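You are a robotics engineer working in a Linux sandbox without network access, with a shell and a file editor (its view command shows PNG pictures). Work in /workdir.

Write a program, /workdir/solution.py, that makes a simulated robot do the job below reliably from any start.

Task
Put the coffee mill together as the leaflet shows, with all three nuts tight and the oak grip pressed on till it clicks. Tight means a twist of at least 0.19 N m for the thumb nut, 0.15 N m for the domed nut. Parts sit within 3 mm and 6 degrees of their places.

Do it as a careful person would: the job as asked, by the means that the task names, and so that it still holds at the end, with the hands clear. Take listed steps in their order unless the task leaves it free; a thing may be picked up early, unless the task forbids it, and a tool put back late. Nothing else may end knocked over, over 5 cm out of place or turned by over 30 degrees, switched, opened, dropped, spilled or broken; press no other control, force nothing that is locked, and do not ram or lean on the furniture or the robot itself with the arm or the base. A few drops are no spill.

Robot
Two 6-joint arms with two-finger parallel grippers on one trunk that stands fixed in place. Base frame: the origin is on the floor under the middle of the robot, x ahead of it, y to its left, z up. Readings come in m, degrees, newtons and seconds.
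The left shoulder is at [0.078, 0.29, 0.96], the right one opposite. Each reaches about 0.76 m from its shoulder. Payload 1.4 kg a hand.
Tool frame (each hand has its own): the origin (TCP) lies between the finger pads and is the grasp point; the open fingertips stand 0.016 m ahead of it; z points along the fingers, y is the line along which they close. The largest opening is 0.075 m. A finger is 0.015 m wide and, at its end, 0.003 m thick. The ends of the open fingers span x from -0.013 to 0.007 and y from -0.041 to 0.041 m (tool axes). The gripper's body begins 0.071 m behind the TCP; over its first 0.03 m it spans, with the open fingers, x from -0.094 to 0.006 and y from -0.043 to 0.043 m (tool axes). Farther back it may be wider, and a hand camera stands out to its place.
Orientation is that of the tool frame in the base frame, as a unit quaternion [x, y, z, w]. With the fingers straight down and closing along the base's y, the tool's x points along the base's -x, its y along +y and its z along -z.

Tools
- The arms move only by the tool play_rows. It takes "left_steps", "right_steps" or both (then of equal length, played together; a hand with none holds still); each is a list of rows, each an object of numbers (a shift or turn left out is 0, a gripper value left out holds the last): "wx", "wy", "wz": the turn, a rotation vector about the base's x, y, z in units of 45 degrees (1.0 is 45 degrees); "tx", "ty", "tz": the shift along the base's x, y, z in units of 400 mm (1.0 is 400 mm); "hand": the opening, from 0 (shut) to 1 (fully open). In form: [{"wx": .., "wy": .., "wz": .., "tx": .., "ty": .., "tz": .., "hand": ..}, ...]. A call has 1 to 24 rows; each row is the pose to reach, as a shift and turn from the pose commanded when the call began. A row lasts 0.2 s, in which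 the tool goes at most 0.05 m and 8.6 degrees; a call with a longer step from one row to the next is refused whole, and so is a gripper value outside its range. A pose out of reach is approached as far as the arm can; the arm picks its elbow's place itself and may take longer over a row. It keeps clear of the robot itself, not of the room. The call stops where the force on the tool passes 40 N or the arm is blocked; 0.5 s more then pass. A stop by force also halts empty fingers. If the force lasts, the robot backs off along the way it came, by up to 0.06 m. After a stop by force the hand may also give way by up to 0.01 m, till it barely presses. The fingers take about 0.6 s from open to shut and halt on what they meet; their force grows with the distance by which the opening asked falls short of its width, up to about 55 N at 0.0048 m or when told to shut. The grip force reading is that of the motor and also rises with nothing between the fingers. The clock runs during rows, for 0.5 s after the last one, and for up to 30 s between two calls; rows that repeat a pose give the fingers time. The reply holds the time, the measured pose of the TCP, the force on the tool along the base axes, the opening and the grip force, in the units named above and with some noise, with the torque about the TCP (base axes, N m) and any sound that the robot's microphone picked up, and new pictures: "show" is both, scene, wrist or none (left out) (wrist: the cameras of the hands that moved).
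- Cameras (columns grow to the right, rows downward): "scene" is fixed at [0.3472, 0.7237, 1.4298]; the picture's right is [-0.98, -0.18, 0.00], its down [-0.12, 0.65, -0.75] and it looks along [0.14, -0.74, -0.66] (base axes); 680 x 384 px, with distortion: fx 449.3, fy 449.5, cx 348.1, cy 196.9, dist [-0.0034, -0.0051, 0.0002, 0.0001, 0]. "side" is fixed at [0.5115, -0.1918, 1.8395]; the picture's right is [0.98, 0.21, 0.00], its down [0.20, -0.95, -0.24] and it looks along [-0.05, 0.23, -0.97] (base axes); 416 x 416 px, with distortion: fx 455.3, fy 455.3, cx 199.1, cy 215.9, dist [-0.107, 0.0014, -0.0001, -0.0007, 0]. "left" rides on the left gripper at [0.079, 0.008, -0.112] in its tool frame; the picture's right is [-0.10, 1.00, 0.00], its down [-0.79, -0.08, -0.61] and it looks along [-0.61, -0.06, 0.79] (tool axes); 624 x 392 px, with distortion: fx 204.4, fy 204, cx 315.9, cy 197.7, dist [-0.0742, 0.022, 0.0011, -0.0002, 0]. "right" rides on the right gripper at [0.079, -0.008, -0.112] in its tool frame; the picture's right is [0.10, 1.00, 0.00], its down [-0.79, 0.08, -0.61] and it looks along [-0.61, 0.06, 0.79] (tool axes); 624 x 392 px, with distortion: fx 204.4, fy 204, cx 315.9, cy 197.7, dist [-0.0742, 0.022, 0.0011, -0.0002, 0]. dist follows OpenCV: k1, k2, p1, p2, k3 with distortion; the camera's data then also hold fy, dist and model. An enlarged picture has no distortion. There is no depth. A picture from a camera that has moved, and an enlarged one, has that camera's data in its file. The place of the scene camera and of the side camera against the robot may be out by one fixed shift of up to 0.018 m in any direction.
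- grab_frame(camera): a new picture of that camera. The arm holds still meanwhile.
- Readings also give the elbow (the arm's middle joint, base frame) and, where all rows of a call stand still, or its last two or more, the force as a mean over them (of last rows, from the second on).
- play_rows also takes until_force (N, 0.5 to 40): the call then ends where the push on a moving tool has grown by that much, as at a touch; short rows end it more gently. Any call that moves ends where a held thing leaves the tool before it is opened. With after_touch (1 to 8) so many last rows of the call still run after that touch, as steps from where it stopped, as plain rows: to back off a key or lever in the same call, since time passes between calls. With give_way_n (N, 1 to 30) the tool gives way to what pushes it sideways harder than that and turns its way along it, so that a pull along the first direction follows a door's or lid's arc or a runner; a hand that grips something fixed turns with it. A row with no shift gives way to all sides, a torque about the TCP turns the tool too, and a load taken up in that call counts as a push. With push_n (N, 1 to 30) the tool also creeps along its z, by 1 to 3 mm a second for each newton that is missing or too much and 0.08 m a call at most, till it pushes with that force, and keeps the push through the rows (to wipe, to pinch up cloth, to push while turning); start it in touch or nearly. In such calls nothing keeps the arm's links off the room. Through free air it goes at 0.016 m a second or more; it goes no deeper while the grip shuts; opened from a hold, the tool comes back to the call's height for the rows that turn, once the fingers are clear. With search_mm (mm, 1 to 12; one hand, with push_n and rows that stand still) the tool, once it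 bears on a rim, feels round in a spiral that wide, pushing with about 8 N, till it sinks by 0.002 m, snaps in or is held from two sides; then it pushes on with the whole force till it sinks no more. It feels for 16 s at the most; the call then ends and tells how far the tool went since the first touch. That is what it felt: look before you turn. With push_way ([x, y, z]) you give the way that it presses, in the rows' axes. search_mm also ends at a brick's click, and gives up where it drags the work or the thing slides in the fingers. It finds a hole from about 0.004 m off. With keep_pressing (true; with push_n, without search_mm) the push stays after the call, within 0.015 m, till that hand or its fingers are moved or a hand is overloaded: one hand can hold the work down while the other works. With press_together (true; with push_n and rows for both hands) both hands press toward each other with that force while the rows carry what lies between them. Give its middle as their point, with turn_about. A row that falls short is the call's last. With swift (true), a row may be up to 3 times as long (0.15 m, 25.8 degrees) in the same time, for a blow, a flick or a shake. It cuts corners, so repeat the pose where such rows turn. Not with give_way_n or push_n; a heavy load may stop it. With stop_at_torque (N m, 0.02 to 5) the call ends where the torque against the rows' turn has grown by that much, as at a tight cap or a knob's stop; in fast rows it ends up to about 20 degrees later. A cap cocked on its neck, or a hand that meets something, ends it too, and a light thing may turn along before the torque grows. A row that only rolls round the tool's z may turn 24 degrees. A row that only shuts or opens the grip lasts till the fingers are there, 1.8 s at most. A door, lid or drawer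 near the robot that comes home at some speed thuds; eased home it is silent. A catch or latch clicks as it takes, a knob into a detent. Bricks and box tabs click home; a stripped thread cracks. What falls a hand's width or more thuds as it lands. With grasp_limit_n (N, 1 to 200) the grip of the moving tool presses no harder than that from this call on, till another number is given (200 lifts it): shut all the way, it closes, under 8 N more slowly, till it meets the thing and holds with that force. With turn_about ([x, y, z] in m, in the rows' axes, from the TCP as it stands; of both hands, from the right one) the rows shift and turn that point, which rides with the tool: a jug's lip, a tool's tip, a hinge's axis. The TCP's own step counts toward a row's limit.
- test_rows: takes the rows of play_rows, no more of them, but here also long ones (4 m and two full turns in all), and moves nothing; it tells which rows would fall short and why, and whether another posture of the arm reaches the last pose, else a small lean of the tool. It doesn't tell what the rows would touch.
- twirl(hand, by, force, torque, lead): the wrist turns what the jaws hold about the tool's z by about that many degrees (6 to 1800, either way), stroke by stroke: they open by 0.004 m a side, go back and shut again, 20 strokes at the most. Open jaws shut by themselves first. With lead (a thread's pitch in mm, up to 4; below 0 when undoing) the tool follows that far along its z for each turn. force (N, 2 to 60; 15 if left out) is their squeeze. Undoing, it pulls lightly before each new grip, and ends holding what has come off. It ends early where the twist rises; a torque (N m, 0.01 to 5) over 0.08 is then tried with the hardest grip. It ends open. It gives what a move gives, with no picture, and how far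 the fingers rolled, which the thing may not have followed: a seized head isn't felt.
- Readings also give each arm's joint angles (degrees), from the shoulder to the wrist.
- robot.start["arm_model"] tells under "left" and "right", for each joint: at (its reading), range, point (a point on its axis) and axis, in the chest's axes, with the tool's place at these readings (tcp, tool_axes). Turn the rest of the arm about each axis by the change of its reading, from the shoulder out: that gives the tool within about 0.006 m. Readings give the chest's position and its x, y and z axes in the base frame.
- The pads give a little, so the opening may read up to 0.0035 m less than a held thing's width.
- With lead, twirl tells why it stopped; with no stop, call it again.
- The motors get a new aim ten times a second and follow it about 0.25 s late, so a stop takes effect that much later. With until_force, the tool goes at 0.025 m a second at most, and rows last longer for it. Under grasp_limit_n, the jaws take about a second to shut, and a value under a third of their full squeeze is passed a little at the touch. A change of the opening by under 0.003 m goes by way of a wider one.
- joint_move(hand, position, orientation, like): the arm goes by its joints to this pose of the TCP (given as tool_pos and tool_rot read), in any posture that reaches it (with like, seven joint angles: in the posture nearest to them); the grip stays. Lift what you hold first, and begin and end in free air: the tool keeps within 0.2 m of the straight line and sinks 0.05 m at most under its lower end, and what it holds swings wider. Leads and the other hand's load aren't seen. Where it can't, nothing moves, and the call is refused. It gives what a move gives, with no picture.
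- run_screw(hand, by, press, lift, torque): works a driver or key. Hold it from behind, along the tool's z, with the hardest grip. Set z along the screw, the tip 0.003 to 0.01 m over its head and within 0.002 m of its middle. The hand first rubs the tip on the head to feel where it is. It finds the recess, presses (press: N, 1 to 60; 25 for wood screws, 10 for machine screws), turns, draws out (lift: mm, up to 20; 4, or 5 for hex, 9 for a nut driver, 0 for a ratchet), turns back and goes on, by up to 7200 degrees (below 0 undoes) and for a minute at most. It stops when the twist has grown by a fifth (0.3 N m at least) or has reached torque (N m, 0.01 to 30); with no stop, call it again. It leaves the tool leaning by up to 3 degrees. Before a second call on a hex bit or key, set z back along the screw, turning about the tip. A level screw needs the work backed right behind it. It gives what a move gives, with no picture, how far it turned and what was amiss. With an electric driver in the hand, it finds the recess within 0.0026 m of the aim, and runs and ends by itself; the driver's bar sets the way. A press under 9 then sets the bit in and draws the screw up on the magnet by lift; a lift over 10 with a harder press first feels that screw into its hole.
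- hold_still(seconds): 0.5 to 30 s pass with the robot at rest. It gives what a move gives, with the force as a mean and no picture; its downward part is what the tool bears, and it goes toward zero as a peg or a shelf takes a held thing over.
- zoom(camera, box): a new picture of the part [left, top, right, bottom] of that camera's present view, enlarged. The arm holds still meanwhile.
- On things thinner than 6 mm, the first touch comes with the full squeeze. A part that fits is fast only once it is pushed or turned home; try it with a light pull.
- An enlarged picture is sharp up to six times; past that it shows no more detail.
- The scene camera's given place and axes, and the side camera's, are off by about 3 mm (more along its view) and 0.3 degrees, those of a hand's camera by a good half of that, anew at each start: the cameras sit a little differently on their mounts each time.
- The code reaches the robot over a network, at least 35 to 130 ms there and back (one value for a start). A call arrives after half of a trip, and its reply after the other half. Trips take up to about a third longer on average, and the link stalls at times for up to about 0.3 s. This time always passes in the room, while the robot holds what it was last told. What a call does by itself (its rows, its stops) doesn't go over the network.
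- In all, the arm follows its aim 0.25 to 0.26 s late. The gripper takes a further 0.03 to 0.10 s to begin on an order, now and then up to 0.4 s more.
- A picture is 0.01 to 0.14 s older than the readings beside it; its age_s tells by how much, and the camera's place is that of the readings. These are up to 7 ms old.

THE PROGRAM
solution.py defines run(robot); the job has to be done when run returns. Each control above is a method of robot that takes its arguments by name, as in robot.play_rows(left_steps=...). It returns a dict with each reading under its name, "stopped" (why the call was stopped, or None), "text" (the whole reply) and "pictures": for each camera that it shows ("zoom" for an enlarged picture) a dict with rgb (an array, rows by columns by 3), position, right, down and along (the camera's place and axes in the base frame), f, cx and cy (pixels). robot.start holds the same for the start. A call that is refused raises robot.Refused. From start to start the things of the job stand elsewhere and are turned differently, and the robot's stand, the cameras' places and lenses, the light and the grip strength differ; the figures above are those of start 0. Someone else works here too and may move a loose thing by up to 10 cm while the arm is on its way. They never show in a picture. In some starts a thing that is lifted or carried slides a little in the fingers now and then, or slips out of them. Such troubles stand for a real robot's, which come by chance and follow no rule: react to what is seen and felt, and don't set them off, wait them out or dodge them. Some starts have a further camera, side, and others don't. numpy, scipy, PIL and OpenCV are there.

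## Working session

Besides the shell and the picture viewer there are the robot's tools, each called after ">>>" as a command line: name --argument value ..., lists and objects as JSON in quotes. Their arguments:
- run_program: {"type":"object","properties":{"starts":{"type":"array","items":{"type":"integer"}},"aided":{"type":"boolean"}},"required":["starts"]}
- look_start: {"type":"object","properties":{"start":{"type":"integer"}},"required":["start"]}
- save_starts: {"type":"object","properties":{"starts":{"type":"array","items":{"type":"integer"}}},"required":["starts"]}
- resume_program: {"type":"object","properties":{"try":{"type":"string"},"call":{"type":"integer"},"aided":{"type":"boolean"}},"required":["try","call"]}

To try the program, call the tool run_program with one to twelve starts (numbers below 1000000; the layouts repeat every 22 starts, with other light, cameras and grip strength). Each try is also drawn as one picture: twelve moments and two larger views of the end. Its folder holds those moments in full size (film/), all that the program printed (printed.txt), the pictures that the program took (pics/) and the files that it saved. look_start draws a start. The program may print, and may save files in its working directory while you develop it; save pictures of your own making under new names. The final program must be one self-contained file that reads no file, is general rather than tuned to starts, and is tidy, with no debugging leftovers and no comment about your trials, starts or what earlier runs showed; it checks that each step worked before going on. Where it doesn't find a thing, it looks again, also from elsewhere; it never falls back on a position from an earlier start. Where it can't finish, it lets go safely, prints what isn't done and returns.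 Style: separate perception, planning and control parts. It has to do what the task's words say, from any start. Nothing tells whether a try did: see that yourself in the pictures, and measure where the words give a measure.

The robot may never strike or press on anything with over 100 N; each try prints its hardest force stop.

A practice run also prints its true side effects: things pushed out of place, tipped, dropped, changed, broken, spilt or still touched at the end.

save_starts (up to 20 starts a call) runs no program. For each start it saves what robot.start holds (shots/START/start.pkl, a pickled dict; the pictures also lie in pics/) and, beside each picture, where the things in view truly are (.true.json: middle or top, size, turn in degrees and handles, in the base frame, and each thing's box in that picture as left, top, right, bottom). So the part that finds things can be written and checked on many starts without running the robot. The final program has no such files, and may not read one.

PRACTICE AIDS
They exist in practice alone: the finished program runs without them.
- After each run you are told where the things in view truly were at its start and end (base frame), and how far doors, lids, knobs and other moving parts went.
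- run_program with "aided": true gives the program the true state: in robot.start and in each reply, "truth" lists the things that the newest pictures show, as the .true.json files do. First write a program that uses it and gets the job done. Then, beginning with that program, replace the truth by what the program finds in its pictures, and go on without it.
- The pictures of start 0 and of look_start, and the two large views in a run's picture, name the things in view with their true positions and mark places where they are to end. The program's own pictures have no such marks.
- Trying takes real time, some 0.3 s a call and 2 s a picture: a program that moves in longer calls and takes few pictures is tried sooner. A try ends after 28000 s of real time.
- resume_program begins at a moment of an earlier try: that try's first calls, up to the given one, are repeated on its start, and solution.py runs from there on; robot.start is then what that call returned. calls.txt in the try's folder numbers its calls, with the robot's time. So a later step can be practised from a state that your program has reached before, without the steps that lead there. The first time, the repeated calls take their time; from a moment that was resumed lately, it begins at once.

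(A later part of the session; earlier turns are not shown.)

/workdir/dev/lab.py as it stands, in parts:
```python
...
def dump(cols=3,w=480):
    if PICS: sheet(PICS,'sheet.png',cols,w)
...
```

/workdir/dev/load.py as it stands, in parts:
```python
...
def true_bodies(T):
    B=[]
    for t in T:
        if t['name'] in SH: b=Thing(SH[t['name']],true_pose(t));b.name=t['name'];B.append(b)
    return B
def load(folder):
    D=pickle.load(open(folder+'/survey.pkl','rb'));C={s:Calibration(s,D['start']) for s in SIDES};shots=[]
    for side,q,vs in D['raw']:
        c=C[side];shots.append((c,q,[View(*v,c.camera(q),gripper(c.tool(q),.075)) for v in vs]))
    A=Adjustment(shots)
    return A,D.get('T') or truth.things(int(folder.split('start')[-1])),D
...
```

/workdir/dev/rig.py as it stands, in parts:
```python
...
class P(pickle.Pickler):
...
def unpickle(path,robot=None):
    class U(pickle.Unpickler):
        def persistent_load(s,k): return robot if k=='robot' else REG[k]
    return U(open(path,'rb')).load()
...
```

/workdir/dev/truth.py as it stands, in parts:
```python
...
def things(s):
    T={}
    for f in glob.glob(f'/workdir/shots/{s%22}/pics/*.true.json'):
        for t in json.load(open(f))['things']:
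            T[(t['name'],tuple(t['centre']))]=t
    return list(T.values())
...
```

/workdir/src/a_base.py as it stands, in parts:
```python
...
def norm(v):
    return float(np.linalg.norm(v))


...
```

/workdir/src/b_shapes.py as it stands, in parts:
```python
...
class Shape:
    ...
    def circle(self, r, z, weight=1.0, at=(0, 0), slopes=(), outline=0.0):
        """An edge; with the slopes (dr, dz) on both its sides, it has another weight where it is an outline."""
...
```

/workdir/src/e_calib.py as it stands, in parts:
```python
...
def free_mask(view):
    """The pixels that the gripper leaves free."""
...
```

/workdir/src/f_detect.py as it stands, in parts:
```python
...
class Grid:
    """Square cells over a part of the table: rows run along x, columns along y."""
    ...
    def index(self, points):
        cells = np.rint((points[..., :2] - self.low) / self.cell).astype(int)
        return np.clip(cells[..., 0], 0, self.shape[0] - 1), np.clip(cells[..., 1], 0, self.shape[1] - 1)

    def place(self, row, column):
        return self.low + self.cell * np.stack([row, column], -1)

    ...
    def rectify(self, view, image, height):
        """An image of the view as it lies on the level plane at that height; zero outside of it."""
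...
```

```bash
cd /workdir; cat src/i_skills.py
```

```text
from h_arm import *


# ======================================================================================
# Control: skills
# ======================================================================================

class Lost(Trouble):
    """A thing is not where it was thought to be."""

    def __init__(self, thing):
        super().__init__(f"the {thing.kind.name} is not where it was")
        self.thing = thing


def surround(bodies, margin):
    corners = np.concatenate([body.pose(body.shape.corners[::3]) for body in bodies])
    return np.concatenate([corners + way for way in margin * np.r_[np.eye(3), -np.eye(3)]])


class Worker:
    """What the arms can do with the things of a scene. One arm works while the other is parked."""

    SURE = 0.4
    PECKS = np.array([(0, 0), (0, 0), (1, 0), (-0.5, 0.9), (-0.5, -0.9), (0, 0)]) * MM

    def __init__(self, arms, scene):
        self.arms, self.scene, self.planner = arms, scene, Planner(scene, arms)

    # ---- Looking ----

    def idle(self, arm):
        return self.arms[1 - self.arms.index(arm)]

    def sight(self, arm, bodies, cov, margin, view=None):
        view = view or arm.look(surround(bodies, margin))
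        fit = Fit(bodies, cov, [CHEST, *self.scene.without(*bodies)]).locate(view)
        trace(view, fit, bodies[0].kind.name)
        return fit

    def side_view(self, arm, thing):
        """A picture of a thing at the mill from the idle arm, put in place by the mill; or None."""
        other, box = self.idle(arm), self.scene.box
        goal = self.planner.lookout(other, arm)
        if np.abs(other.q - goal).max() > 8 * DEG:
            self.travel(other, goal, Arm.WIDEST)
        lid = box.pose([(x, y, LID * MM) for x in (-0.07, 0.07) for y in (-0.07, 0.07)])
        view = other.look(np.r_[surround([thing], 0.012), lid])
        view.riders += gripper(arm.tool, arm.opening)
        fit = self.sight(other, [part for part in self.scene.mill if part is not thing], spread(4, 0.3), 0, view)
        view.move_to(box.pose @ fit.pose.inv() @ view.pose)
        return view if fit.quality > self.SURE else None

    def sight_twice(self, arm, thing, cov):
        """Fit a thing at the mill to the pictures of both arms: one alone tells its depth poorly."""
        near = arm.look(surround([thing], 0.008))
        fit = self.sight(arm, [thing], cov, 0, near)
        side = self.side_view(arm, thing)
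        if side is None or fit.quality < self.SURE:
            return fit
        ray = unit(fit.pose(thing.shape.centre) - near.pose.p)
        doubt = spread(0.5, 1.5) + block_diag(np.outer(ray, ray) * (3 * MM) ** 2, np.zeros((3, 3)))
        both = Fit([Body(thing.shape, fit.pose)], doubt, fit.others).slide(side).refine([near, side], 3, 3)
        trace(side, both, 'both')
        return both if both.quality > self.SURE else fit

    def watch(self, arm, thing, slack):
        """Look at a thing at rest, which lies within about the slack (mm) of its supposed place."""
        if thing is self.scene.box:
            return self.watch_mill(arm, slack)
        fit = self.sight(arm, [thing], spread([slack, slack, slack / 2], [0.4, 0.4, slack]), 3 * slack * MM)
        if fit.quality < self.SURE:
            raise Lost(thing)
        thing.pose = fit.pose

    def watch_mill(self, arm, slack, view=None):
        view = view or arm.look(surround(self.scene.mill, slack * MM))
        fit = self.sight(arm, [part for part in self.scene.mill if part.kind not in (CRANK, GRIP)], spread(slack, [0.4, 0.4, slack / 2]), 0, view)
        if fit.quality < self.SURE:
            raise Lost(self.scene.box)
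        self.scene.move_mill(fit.pose)
        return view

    def watch_load(self, arm, at_mill=False):
        """See how the load sits in the fingers."""
        thing = arm.load
        cov = spread([1.5, 1, 1.5], [1.5, 3, 1.5], arm.tool.R, thing.pose.p - arm.tool.p)
        fit = self.sight_twice(arm, thing, cov) if at_mill else self.sight(arm, [thing], cov, 0.008)
        if fit.quality < self.SURE:
            raise Lost(thing)
        thing.pose, arm.hold = fit.pose, arm.tool.inv() @ fit.pose

    # ---- Travelling ----

    def travel(self, arm, goal, opening=None):
        load = arm.load and arm.hold(arm.load.shape.skin)
        for _ in range(3):
            path = route(arm, goal, max(opening or 0, arm.opening), self.planner.relief(arm.load), load)
            stop = arm.play(path, opening)
            status(arm, 'travel')
            if stop != Arm.SHORT:
                break
        if stop:
            raise Trouble(f"the {arm.side} arm was stopped: {stop}")

    def park(self, arm):
        goal = arm.station(PARK)
        if norm(arm.tool.p - arm.calibration.tool(goal).p) > 0.03:
            self.travel(arm, goal)

    def reach(self, arm, tool, opening=None):
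        goal = arm.calibration.joints(tool)
        if goal is None:
            raise Trouble(f"the {arm.side} arm does not reach")
        for other in self.arms:
            if other is not arm:
                self.park(other)
        self.travel(arm, goal, opening)

    # ---- Taking and leaving ----

    def close_on(self, move):
        """Put the fingers round a thing and shut them."""
        arm, thing, grasp = move.arm, move.thing, move.grasp
        thing.pose = move.start
        back = standoff(thing, thing.pose @ grasp.tool)
        self.reach(arm, (thing.pose @ grasp.tool).moved(back), grasp.width + SPARE)
        self.watch(arm, thing, 4)
        if norm(move.start.step_to(thing.pose) * [1, 1, 1, 0, 0, 0.05]) > 0.01:
            raise Trouble(f"the {thing.kind.name} has moved")
        tool = thing.pose @ grasp.tool
        arm.line(tool.moved(back), tool.moved(unit(back) * max(norm(back) - 0.016, 0.012)), pace=0.015)
        self.watch(arm, thing, 1.5)
        arm.settle(thing.pose @ grasp.tool, 1.7 * MM, 0.008)
        log('  off', (arm.tool.inv() @ thing.pose @ grasp.tool).p / MM)
        hold = arm.tool.inv() @ thing.pose
        arm.grip(0, thing.kind.squeeze)
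        status(arm, 'grip')
        if abs(arm.opening + 1.5 * MM - grasp.width) > 4 * MM:
            self.let_go(arm, thing, grasp.width + SPARE)
            raise Lost(thing)
        return hold

    def take(self, move):
        arm, thing = move.arm, move.thing
        hold = self.close_on(move)
        arm.load, arm.hold = thing, hold
        arm.line(*[arm.wanted.moved(shift) for shift in self.planner.lift_off(thing)], pace=0.01)
        status(arm, 'lift')
        self.watch_load(arm)

    def let_go(self, arm, thing, opening, back=None):
        arm.load = None
        arm.grip(opening)
        arm.lose_aim()
        arm.line(arm.tool.moved(standoff(thing, arm.tool) if back is None else back), pace=0.015)

    def leave(self, move):
        """Stand the load on the table."""
        arm, thing = move.arm, move.thing
        self.reach(arm, move.end.moved(0.025 * UP) @ arm.hold.inv())
        self.watch_load(arm)
        arm.line(move.end.moved(0.006 * UP) @ arm.hold.inv(), pace=0.01)
        arm.line(move.end.moved(-0.002 * UP) @ arm.hold.inv(), pace=0.003, touching=True)
        status(arm, 'down')
        thing.pose = upright([*thing.pose.p[:2], TABLE], thing.pose.yaw)
        self.let_go(arm, thing, move.grasp.width + SPARE)
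        self.watch(arm, thing, 2)
        thing.pose = upright([*thing.pose.p[:2], TABLE], thing.pose.yaw)

    def drag(self, move):
        """Slide the box over the table."""
        arm, box = move.arm, move.thing
        hold = self.close_on(move)
        arm.load, arm.hold = box, hold
        start, step = box.pose, box.pose.step_to(move.end)
        arm.line(*[start.nudged(step * share).moved(0.002 * UP) @ hold.inv() for share in np.linspace(0.1, 1, 10)], pace=0.012, touching=True)
        arm.line(arm.wanted.nudged(box.pose.step_to(move.end) * [1, 1, 0, 0, 0, 1]), pace=0.006, touching=True)
        status(arm, 'dragged')
        self.let_go(arm, box, move.grasp.width + SPARE)
        self.watch_mill(arm, 3)
        log('  box off goal', box.pose.step_to(move.end) / np.repeat([MM, DEG], 3))

    # ---- Fitting ----

    def align(self, arm, place, within, point=(0, 0, 0)):
        """Bring the load to a pose in the box's frame, minding most a point of it."""
        thing, box, mark = arm.load, self.scene.box, Pose(point)
        for _ in range(8):
            miss = (thing.pose @ mark).step_to(box.pose @ place @ mark)
            log('  miss', miss / np.repeat([MM, DEG], 3))
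            if norm(miss[3:]) > 1.6 * DEG or norm(miss[:3]) > 4 * MM:
                arm.line(box.pose @ place @ arm.hold.inv(), pace=0.005)
            elif norm(miss[:2]) > within:
                arm.nudge(thing.pose(point), miss[:3], miss[5])
            else:
                return

    def sink(self, arm, depth, pace):
        arm.line(arm.wanted.moved(-self.scene.box.pose.R[:, 2] * depth), pace=pace, touching=True)

    def height(self, thing):
        return self.scene.box.pose.local(thing.pose.p)[2]

    def thread(self, arm, place, gate, seat):
        """Pass the load's foot through an opening; where it meets the rim, look again and try beside."""
        thing, box = arm.load, self.scene.box
        for attempt, offset in enumerate(self.PECKS):
            above = Pose([*place.p[:2] + offset, gate + 0.003], place.R)
            arm.line(box.pose @ above @ arm.hold.inv(), pace=0.006)
            self.watch_mill(arm, 1)
            if thing.kind is GRIP:
                place.p[:2] = self.watch_pin(arm)[:2]
                above.p[:2] = place.p[:2] + offset
            if attempt:
                self.watch_load(arm, at_mill=True)
            self.align(arm, above, seat.play)
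            self.sink(arm, self.height(thing) - max(gate - 0.008, seat.rest - 0.003), 0.002)
            short = self.height(thing) - gate
            status(arm, f'gate {short / MM:.1f} at {(box.pose.local(thing.pose.p) - place.p)[:2] / MM}')
            if short < -min(4 * MM, 0.55 * (gate - seat.rest)):
                return
            arm.line(arm.tool.moved(0.004 * UP), pace=0.004)
        raise Trouble(f"the {thing.kind.name} does not go in")

    def insert(self, move, seat):
        """Thread the load through its gates and leave it where it comes to rest."""
        arm, thing, box = move.arm, move.thing, self.scene.box
        place = box.pose.inv() @ move.end
        over = Pose([*place.p[:2], seat.over + 0.014], place.R)
        self.reach(arm, box.pose @ over @ arm.hold.inv())
        self.watch_mill(arm, 3)
        self.watch_load(arm, at_mill=True)
        arm.line(box.pose @ over.moved(-0.006 * UP) @ arm.hold.inv(), pace=0.004)
        if seat.over > seat.gates[0]:
            self.align(arm, over.moved(-0.006 * UP), 1.5 * MM)
        for gate in seat.gates:
            self.thread(arm, place, gate, seat)
        self.sink(arm, box.pose.local((arm.wanted @ arm.hold).p)[2] - seat.rest + 0.003, 0.005)
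        status(arm, f'home {(self.height(thing) - seat.rest) / MM:.1f}')
        if thing.kind is GRIP:
            self.press(arm)
        self.let_go(arm, thing, move.grasp.width + 8 * MM)
        thing.pose = box.pose @ Pose([*place.p[:2], place.p[2] if thing.kind is GRIP else seat.rest], place.R)
        miss = self.inspect(arm, thing, place)
        if norm(miss[:2]) > 3 * MM or not -4 * MM < miss[2] < seat.rest - place.p[2] + 4 * MM:
            raise Trouble(f"the {thing.kind.name} is not in its place")

    def press(self, arm):
        """Press the load down till it is heard to click, or yields no more."""
        for _ in range(8):
            self.sink(arm, 0.003, 0.002)
            status(arm, f'press {self.height(arm.load) / MM:.1f}')
            if any(sound in arm.reply["text"] for sound in ("snap", "click")):
                return self.sink(arm, 0.003, 0.002)

    def inspect(self, arm, thing, place):
        """Measure how far a part lies from its place in the box's frame."""
        box, before = self.scene.box, self.scene.box.pose.inv() @ thing.pose
        self.watch_mill(arm, 2)
        thing.pose = box.pose @ before
        if thing.kind is DRAWER:
            fit = self.sight(arm, [thing], spread([0.5, 6, 0.5], 0.5, box.pose.R), 0.008)
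        else:
            fit = self.sight_twice(arm, thing, spread([0.7, 0.7, 2], [1, 5 if thing.kind is CRANK else 1, 3], thing.pose.R))
        if fit.quality < self.SURE:
            raise Lost(thing)
        thing.pose = fit.pose
        miss = place.step_to(box.pose.inv() @ thing.pose)
        log('  SEATED', thing.kind.name, miss / np.repeat([MM, DEG], 3))
        return miss

    def slide_drawer(self, move):
        """Set the drawer's rear end on the ledge of the box and slide it most of the way in."""
        arm, drawer, box = move.arm, move.thing, self.scene.box
        out = Pose(Planner.DRAWER_OUT.p + 1.4 * MM * UP, rot_x(-0.7 * DEG))
        self.reach(arm, box.pose @ out.moved([0, -0.004, 0.03]) @ arm.hold.inv())
        self.watch_load(arm)
        self.watch_mill(arm, 3)
        for _ in range(3):
            arm.line(box.pose @ out.moved(0.004 * UP) @ arm.hold.inv(), pace=0.007)
            self.watch_mill(arm, 1)
            self.align(arm, out.moved(0.004 * UP), 1.2 * MM, (0, 0.116, 0))
            self.sink(arm, box.pose.local(drawer.pose([0, 0.116, 0]))[2] - (LEDGE - 2) * MM, 0.003)
            status(arm, f'ledge {box.pose.local(drawer.pose([0, 0.116, 0])) / MM}')
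            arm.line(arm.wanted.moved(0.016 * box.pose.R[:, 1]), pace=0.004, touching=True)
            status(arm, f'entered {box.pose.local(drawer.pose([0, 0.116, 0])) / MM}')
            if box.pose.local(drawer.pose.p)[1] > out.p[1] + 0.008:
                break
            self.watch_load(arm)
        else:
            raise Trouble("the drawer does not enter the box")
        arm.line(box.pose @ Planner.DRAWER_IN @ arm.hold.inv(), pace=0.008, touching=True)
        status(arm, f'in {box.pose.local(drawer.pose.p) / MM}')
        self.let_go(arm, drawer, move.grasp.width + 8 * MM, -0.05 * arm.tool.R[:, 2])
        self.inspect(arm, drawer, Planner.DRAWER_IN)

    def push_drawer(self, drawer):
        box = self.scene.box
        move = self.planner.pushing(box.pose, self.planner.relief(drawer))
        arm = move.arm

        def at(out, up=0.0):
            return box.pose @ SEATS[0].pose.moved([0, -out, up]) @ move.grasp.tool

        out = SEATS[0].pose.p[1] - box.pose.local(drawer.pose.p)[1] + 0.008
        self.reach(arm, at(out, 0.05), 0)
        self.watch_mill(arm, 3)
        arm.line(at(out), pace=0.012)
        arm.line(at(-0.014), pace=0.005, touching=True)
        status(arm, 'pushed')
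        drawer.pose = box.pose @ SEATS[0].pose
        arm.line(at(0.015), at(0.02, 0.05), pace=0.015)
        return self.inspect(arm, drawer, SEATS[0].pose)

    # ---- Screwing ----

    def wind(self, arm, nut, azimuths):
        """Turn a nut through the azimuths with a light grip. Returns whether it met a twist."""
        foot = nut.pose.p
        arm.line(turning(foot, azimuths[0]), pace=0.01)
        arm.grip(0, 15)
        way = [turning(foot - 0.6 * MM * UP * k / len(azimuths), azimuth) for k, azimuth in enumerate(azimuths)]
        stop = arm.line(*way[1:], pace=0.08, swift=True, touching=True, stop_at_torque=0.12)
        status(arm, f'wound {self.height(nut) / MM:.1f} twist {arm.twist}')
        return bool(stop) or arm.twist > 0.15

    def wind_back(self, arm, foot, azimuths):
        """Open the fingers and turn them back to the first azimuth, round a nut with its foot there."""
        arm.grip(0.036)
        now = wrap(np.arctan2(*-arm.tool.R[1::-1, 0]) - azimuths.mean()) + azimuths.mean()
        arm.lose_aim()
        arm.line(*[turning(foot, a) for a in np.linspace(now, azimuths[0], 10)], pace=0.13, swift=True)

    def tighten(self, arm, nut, azimuths, twist):
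        """Turn on in small steps with the hardest grip. Returns whether the twist was reached."""
        arm.line(turning(nut.pose.p, azimuths[0]), pace=0.01)
        arm.grip(0)
        turned, strained, firm = 0.0, 0.0, 0
        while turned < azimuths[0] - azimuths[-1] and strained < 25 * DEG and firm < 2:
            step = (1.5 if arm.twist > 0.18 else 3) * DEG
            turned, strained = turned + step, strained + step * (arm.twist > 0.23)
            arm.line(turning(nut.pose.p, azimuths[0] - turned), touching=True, rest=3)
            log('  twist', arm.twist, 'lag', arm.tool.step_to(arm.wanted)[5] / DEG, 'turned', turned / DEG)
            firm = firm + 1 if arm.twist > twist else 0
            if turned > 40 * DEG and arm.twist < 0.1:
                return False
        return firm > 1 or strained >= 25 * DEG

    def watch_nut(self, arm, nut):
        """See the mill, and how far down its thread the nut has got."""
        view = self.watch_mill(arm, 1.5)
        nut.pose = self.sight(arm, [nut], spread([0.1, 0.1, 1], 0.1, self.scene.box.pose.R), 0, view).pose

    def crank_at(self, turn, droop=0.0):
        return self.scene.box.pose @ Pose([0, 0, SHOULDER * MM], rot_z(turn) @ rot_y(droop))

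    def watch_crank(self, arm):
        """See the mill, and which way its crank points. Returns the crank's turn in the box's frame."""
        crank, box = self.scene.first(CRANK), self.scene.box
        view = arm.look(np.concatenate([surround(self.scene.mill, 0)] + [self.crank_at(a)([[0.1, 0, 0.03]]) for a in range(6)]))
        self.watch_mill(arm, 2, view)
        others = [thing for thing in self.scene.without(crank) if thing.kind is not GRIP]
        fits = [Fit([Body(crank.shape, self.crank_at(turn, droop))], spread(0.7, [0.5, 0.5, 3]), others).refine([view], 6, 3)
                for turn, droop in np.array([*product(range(0, 360, 4), (0, 8))]) * DEG]
        fit = max(fits, key=lambda fit: fit.quality * min(fit.shown, 60))
        trace(view, fit, 'crank')
        if fit.quality < self.SURE:
            raise Trouble("the crank is not to be seen on the spindle")
        turn = (box.pose.inv() @ fit.pose).yaw
        change = self.crank_at(turn) @ crank.pose.inv()
        for thing in self.scene.mill:
            if thing.kind in (CRANK, GRIP):
                thing.pose = change @ thing.pose
        return turn

    def watch_pin(self, arm):
        """See where the tip of the crank's pin is in the box's frame."""
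        crank, box = self.scene.first(CRANK), self.scene.box
        crank.pose = self.crank_at((box.pose.inv() @ crank.pose).yaw)
        fit = self.sight_twice(arm, crank, spread(0.7, [0.5, 0.5, 2]))
        if fit.quality > self.SURE:
            crank.pose = fit.pose
        log('  pin', box.pose.local(crank.pose([PIN * MM, 0, 0.034])) / MM)
        return box.pose.local(crank.pose([PIN * MM, 0, 0.034]))

    def hover(self, nut):
        """Bring a hand over a nut. Returns the arm, and the azimuths through which it can turn there."""
        arm, azimuths = self.planner.stroke(nut.pose, self.planner.relief(nut))
        if len(azimuths) < 7:
            raise Trouble(f"no arm can turn the {nut.kind.name}")
        log('HOVER', arm.side, azimuths[[0, -1]] / DEG)
        self.reach(arm, turning(nut.pose.p + 0.035 * UP, azimuths[0]), 0.036)
        self.watch_mill(arm, 3)
        return arm, azimuths

    def screw(self, nut, seat):
        """Run a nut down and tighten it. For the domed nut, the other hand keeps the crank from turning."""
        arm, azimuths = self.hover(nut)
        holder = self.idle(arm)
        if nut.kind is DOME:
            azimuths = self.brace(holder, arm, azimuths)
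        for _ in range(40):
            stiff = self.wind(arm, nut, azimuths)
            self.wind_back(arm, nut.pose.p, azimuths)
            self.watch_nut(arm, nut)
            if stiff and self.height(nut) < seat.pose.p[2] + 3.5 * MM:
                tight = self.tighten(arm, nut, azimuths, seat.twist)
                self.wind_back(arm, nut.pose.p, azimuths)
                self.watch_nut(arm, nut)
                if tight:
                    break
        else:
            raise Trouble(f"the {nut.kind.name} does not get tight")
        log('  TIGHT', self.height(nut) / MM)
        arm.line(arm.tool.moved(0.035 * UP), pace=0.015)
        if nut.kind is DOME:
            holder.line(holder.tool.moved(-0.06 * holder.tool.R[:, 2]), pace=0.015)
            self.watch_crank(arm)

    def brace(self, arm, turner, azimuths):
        """Put an arm's shut fingers in the crank's way. Returns the azimuths left to the turning hand."""
        self.watch_crank(turner)
        move, azimuths = self.planner.bracing(arm, turner, azimuths)
        if not move.arm:
            raise Trouble("no hand can hold the crank")
        log('BRACE', move.cost, move.end.p, move.end.R[:, 2], move.end.R[:, 0], azimuths[[0, -1]] / DEG)
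        place = self.scene.box.pose.inv() @ move.end
        self.wind_back(turner, self.scene.first(DOME).pose.p + 0.035 * UP, azimuths)
        self.travel(arm, arm.calibration.joints(move.end.moved(-0.06 * move.end.R[:, 2])), 0)
        self.watch_mill(arm, 3)
        arm.settle(self.scene.box.pose @ place, 2 * MM, 0.012)
        status(arm, 'braced')
        self.watch_mill(turner, 3)
        return azimuths

    def set_crank(self):
        """Turn the tight domed nut, and the crank with it, till the crank points along the bridge."""
        nut, crank = self.scene.first(DOME), self.scene.first(CRANK)
        turn = (self.scene.box.pose.inv() @ crank.pose).yaw
        if abs(turn) < 2.5 * DEG:
            return
        arm, azimuths = self.hover(nut)
        for _ in range(8):
            turn = self.watch_crank(arm)
            log('  crank at', turn / DEG)
            if abs(turn) < 2.5 * DEG:
                break
            turn = min(turn % (2 * np.pi), azimuths[0] - azimuths[-1]) if abs(turn) > 20 * DEG else turn
            first = azimuths[0] + min(turn, 0)
            self.wind_back(arm, nut.pose.p + 0.035 * UP, np.r_[first, azimuths[1:]])
            arm.line(turning(nut.pose.p, first), pace=0.01)
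            arm.grip(0, 15)
            arm.line(*[turning(nut.pose.p, first - a) for a in np.linspace(0, turn, 10)[1:]], pace=0.03, touching=True)
            arm.grip(0.036)
            arm.lose_aim()
            arm.line(arm.tool.moved(0.035 * UP), pace=0.015)
        else:
            raise Trouble("the crank does not stay along the bridge")
```

```bash
cd /workdir; cat dev/draw.py dev/truth.py dev/d0.py dev/ed.py; ls runs | tail -20; python -c "
import sys;sys.path[:0]=['dev']
import truth
print(truth.things(10))
"
```

```text
import sys,pickle; sys.path[:0]=['/workdir/dev','/workdir/src']
from d_vision import *
from sheet import sheet
np.set_printoptions(precision=2,suppress=True,linewidth=170)
def draw(view,groups,k=2,crop=None,others=(),size=None,text=None):
    """groups: list of lists of bodies"""
    im=cv2.resize(view.rgb,None,fx=k,fy=k,interpolation=cv2.INTER_CUBIC);allp=[]
    cols=[(255,0,0),(0,255,255),(255,0,255),(0,0,255),(255,255,0)]
    for i,g in enumerate(groups):
        o=Outline(g,view,others)
        for p in (o.pixels+.5)*k-.5: cv2.circle(im,(int(p[0]*16),int(p[1]*16)),12,cols[i%5],-1,cv2.LINE_AA,4);allp.append(p)
    if crop and allp:
        allp=np.array(allp);lo=np.maximum(allp.min(0)-crop,0).astype(int);hi=(allp.max(0)+crop).astype(int)
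        im=im[lo[1]:hi[1],lo[0]:hi[0]]
    if size:
        s=min(size[0]/im.shape[1],size[1]/im.shape[0]);im=cv2.resize(im,None,fx=s,fy=s,interpolation=cv2.INTER_AREA if s<1 else cv2.INTER_CUBIC)
    im=np.ascontiguousarray(im)
    if text: cv2.putText(im,text,(3,16),0,.55,(255,255,0),1,cv2.LINE_AA)
    return im
import json,glob,pickle,numpy as np
def things(s):
    T={}
    for f in glob.glob(f'/workdir/shots/{s%22}/pics/*.true.json'):
        for t in json.load(open(f))['things']:
            T[(t['name'],tuple(t['centre']))]=t
    return list(T.values())
def start(s): return pickle.load(open(f'/workdir/shots/{s}/start.pkl','rb'))
from rig import *
from load import *
builtins.log=lambda *a:None
import glob
os.makedirs('/workdir/maps',exist_ok=True)
for f in sorted(glob.glob('/workdir/runs/034_*'))+['/workdir/runs/020_start20']:
    n=int(f.split('start')[-1]);A,T,D=load(f);P0=[v.pose for v in A.views];B=true_bodies(T);Bt=[b.pose.p for b in B]
    job=unpickle(f+'/state_84.pkl');pickle.dump((job.scene.top,job.scene.strange),open(f'/workdir/maps/{n}.pkl','wb'))
    A.level([b for b in B if b.pose.tilt<.1 and b.pose.p[2]<.742],[])
    dz=[np.mean([(a@v.pose.inv())(b.pose.p)[2]-b.pose.p[2] for a,v in zip(P0,A.views)]) for b in B]
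    print(n,'dz %.1f..%.1f'%(min(dz)/MM,max(dz)/MM),'dxy max %.1f'%(max(norm(b.pose.p-p) for b,p in zip(B,Bt))/MM),end=' | ')
    cols={}
    for b in B:
        c=[]
        for _,_,vs in A.shots:
            for v in vs[1:]:
                p=b.pose(b.shape.skin)
                if v.inside(v.project(b.centre),10) and v.scale(b.centre)>800:
                    p=p[v.sees(p,B)];
                    if len(p)>10: c.append(np.median(tint(np.clip(v.sample(v.project(p)[None])[0],0,255)),0))
        if c: cols.setdefault(b.kind.name,[]).append(np.median(c,0))
    pickle.dump(cols,open(f'/workdir/maps/c{n}.pkl','wb'))
print()
C=[pickle.load(open(f,'rb')) for f in glob.glob('/workdir/maps/c*.pkl')]
for k in C[0]:
    c=np.array([x for d in C for x in d.get(k,[])]);print(k,len(c),c.mean(0),c.std(0),np.abs(c-c.mean(0)).max(0))
K=Kinematics('right',D['start']);print([round(K.forward(np.array(s)*DEG).p[2],2) for s in Job.STATIONS])
def sub(f,a,b,n=1):
    f='/workdir/'+f;s=open(f).read();assert s.count(a)>=1,(f,a);open(f,'w').write(s.replace(a,b) if n==0 else s.replace(a,b,n))
def cut(f,a,b,new):
    f='/workdir/'+f;s=open(f).read();i=s.index(a);j=s.index(b,i+1) if b else len(s);open(f,'w').write(s[:i]+new+s[j:])
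025_start20
026_start20
027_start20
028_start20
029_start20
030_start20
031_start20
032_start20
033_start20
034_start0
034_start1
034_start10
034_start12
034_start13
034_start18
034_start19
034_start2
034_start3
034_start4
034_start9
[{'name': 'mill box', 'centre': [0.497, 0.045, 0.816], 'size': [0.148, 0.152, 0.153], 'yaw': -98.0, 'tilt': 0, 'foot_top_z': [0.74, 0.893], 'box': [240, 168, 317, 251]}, {'name': 'grounds drawer', 'centre': [0.362, 0.264, 0.763], 'size': [0.1, 0.146, 0.046], 'yaw': -83.0, 'tilt': 0, 'foot_top_z': [0.74, 0.786], 'box': [354, 91, 423, 176]}, {'name': 'ring burr', 'centre': [0.545, 0.354, 0.75], 'size': [0.048, 0.058, 0.02], 'yaw': -95.0, 'tilt': 0, 'foot_top_z': [0.74, 0.76], 'box': [409, 193, 429, 212]}, {'name': 'burr spindle', 'centre': [0.572, -0.089, 0.82], 'size': [0.029, 0.028, 0.145], 'yaw': -92.0, 'tilt': 0, 'foot_top_z': [0.747, 0.892]}, {'name': 'copper hopper', 'centre': [0.528, 0.207, 0.76], 'size': [0.086, 0.084, 0.041], 'yaw': -56.0, 'tilt': 0, 'foot_top_z': [0.74, 0.781], 'box': [338, 192, 373, 227]}, {'name': 'iron bridge', 'centre': [0.404, -0.137, 0.748], 'size': [0.132, 0.024, 0.016], 'yaw': -87.0, 'tilt': 0, 'foot_top_z': [0.74, 0.756], 'box': [163, 161, 225, 181]}, {'name': 'coil spring', 'centre': [0.343, -0.003, 0.748], 'size': [0.018, 0.018, 0.016], 'yaw': 59.0, 'tilt': 0, 'foot_top_z': [0.74, 0.756], 'box': [238, 132, 249, 144]}, {'name': 'grind wheel', 'centre': [0.65, -0.157, 0.746], 'size': [0.042, 0.04, 0.012], 'yaw': 130.0, 'tilt': 0, 'foot_top_z': [0.74, 0.752]}, {'name': 'nylon collar', 'centre': [0.68, -0.252, 0.745], 'size': [0.026, 0.025, 0.01], 'yaw': -174.0, 'tilt': 0, 'foot_top_z': [0.74, 0.75]}, {'name': 'iron crank', 'centre': [0.35, 0.091, 0.757], 'size': [0.108, 0.019, 0.034], 'yaw': 136.0, 'tilt': 0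, 'foot_top_z': [0.74, 0.774], 'box': [273, 108, 314, 159]}, {'name': 'long brass spacer', 'centre': [0.67, -0.201, 0.747], 'size': [0.015, 0.014, 0.042], 'yaw': 27.0, 'tilt': 90, 'foot_top_z': [0.737, 0.757]}, {'name': 'long brass spacer', 'centre': [0.313, -0.253, 0.761], 'size': [0.015, 0.014, 0.042], 'yaw': 152.0, 'tilt': 0, 'foot_top_z': [0.74, 0.782], 'box': [103, 134, 129, 149]}, {'name': 'domed nut', 'centre': [0.356, -0.152, 0.751], 'size': [0.025, 0.024, 0.023], 'yaw': 159.0, 'tilt': 0, 'foot_top_z': [0.74, 0.763], 'box': [169, 145, 185, 159]}, {'name': 'oak grip', 'centre': [0.656, 0.089, 0.758], 'size': [0.027, 0.026, 0.037], 'yaw': -33.0, 'tilt': 0, 'foot_top_z': [0.74, 0.777], 'box': [306, 238, 317, 254]}, {'name': 'thumb nut', 'centre': [0.325, -0.065, 0.746], 'size': [0.025, 0.024, 0.012], 'yaw': 102.0, 'tilt': 0, 'foot_top_z': [0.74, 0.752], 'box': [203, 124, 218, 139]}, {'name': 'thumb nut', 'centre': [0.654, -0.06, 0.746], 'size': [0.025, 0.024, 0.012], 'yaw': -53.0, 'tilt': 0, 'foot_top_z': [0.74, 0.752]}]
```

View /workdir/start0/pics/000_scene.png

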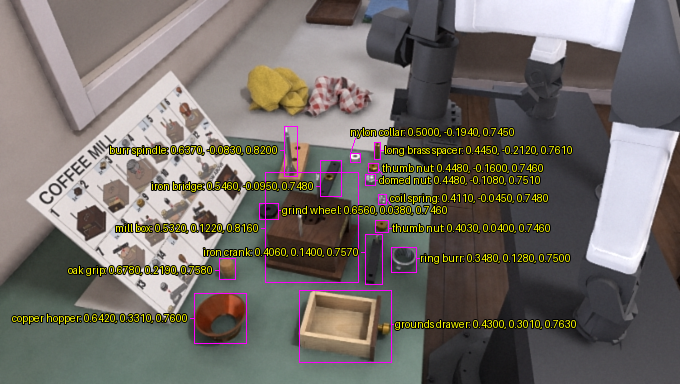

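```bash
cd /workdir; mkdir -p cache; cat > dev/cache.py <<'E'
from rig import *
from load import *
import glob
builtins.log=lambda *a:None
for f in sys.argv[1:]:
    n=int(f.split('start')[-1]);A,T,D=load(f)
    with open(f'/workdir/cache/{n}.pkl','wb') as o: P(o).dump(A)
    print(n,end=' ',flush=True)
E
cd dev; (python cache.py ../runs/034_start{0,1,2,3,4,9,10} ../runs/014_start137 &
python cache.py ../runs/034_start{12,13,18,19} ../runs/020_start20 ../runs/014_start142 ../runs/014_start139 ../runs/013_start141; wait); ls -la ../cache | head -5
cat > e0.py <<'E'
from rig import *
from load import *
n=int(sys.argv[1]);A=unpickle(f'/workdir/cache/{n}.pkl')
G=Grid((0.1,-0.55),(0.9,0.65),1.25*MM)
views=[v for _,_,vs in A.shots for v in vs]
t=time.time()
best=np.zeros(G.shape,np.float32);img=np.zeros((*G.shape,3),np.uint8);cnt=np.zeros(G.shape,np.float32)
X=G.place(*np.mgrid[:G.shape[0],:G.shape[1]]);X=np.dstack([X,np.full(G.shape,TABLE)])
for v in views:
    m=G.rectify(v,free_mask(v),TABLE)==255;d=X-v.pose.p;r=np.linalg.norm(d,axis=2);s=v.f/r*(-d[...,2]/r)**2*m
    im=G.rectify(v,v.rgb,TABLE);k=s>best;img[k]=im[k];best[k]=s[k];cnt+=(s>450)
print(time.time()-t)
for b in true_bodies(truth.things(n)):
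    r,c=G.index(b.pose.p);cv2.circle(img,(int(c),int(r)),2,(255,0,0),-1);print(b.kind.name,'%.0f %d'%(best[r,c],cnt[r,c]),end='; ')
cv2.imwrite('v.png',img[::-1,::-1,::-1])
E
python e0.py 10
```

```text
12 0 13 1 18 2 19 3 4 20 9 142 10 139 137 141 total 687700
drwxr-xr-x  2 agent agent     4096 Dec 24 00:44 .
drwxr-xr-x 10 agent agent     4096 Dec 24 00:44 ..
-rw-r--r--  1 agent agent 44015252 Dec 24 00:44 0.pkl
-rw-r--r--  1 agent agent 44006592 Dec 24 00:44 1.pkl
1.7706634998321533
box 914 9; drawer 951 8; ring burr 907 3; spindle 950 7; hopper 1189 8; bridge 1024 8; spring 1046 12; grind wheel 534 2; collar 758 3; crank 1040 13; spacer 894 3; spacer 958 8; domed nut 972 8; oak grip 820 3; thumb nut 1115 12; thumb nut 737 3; 
```

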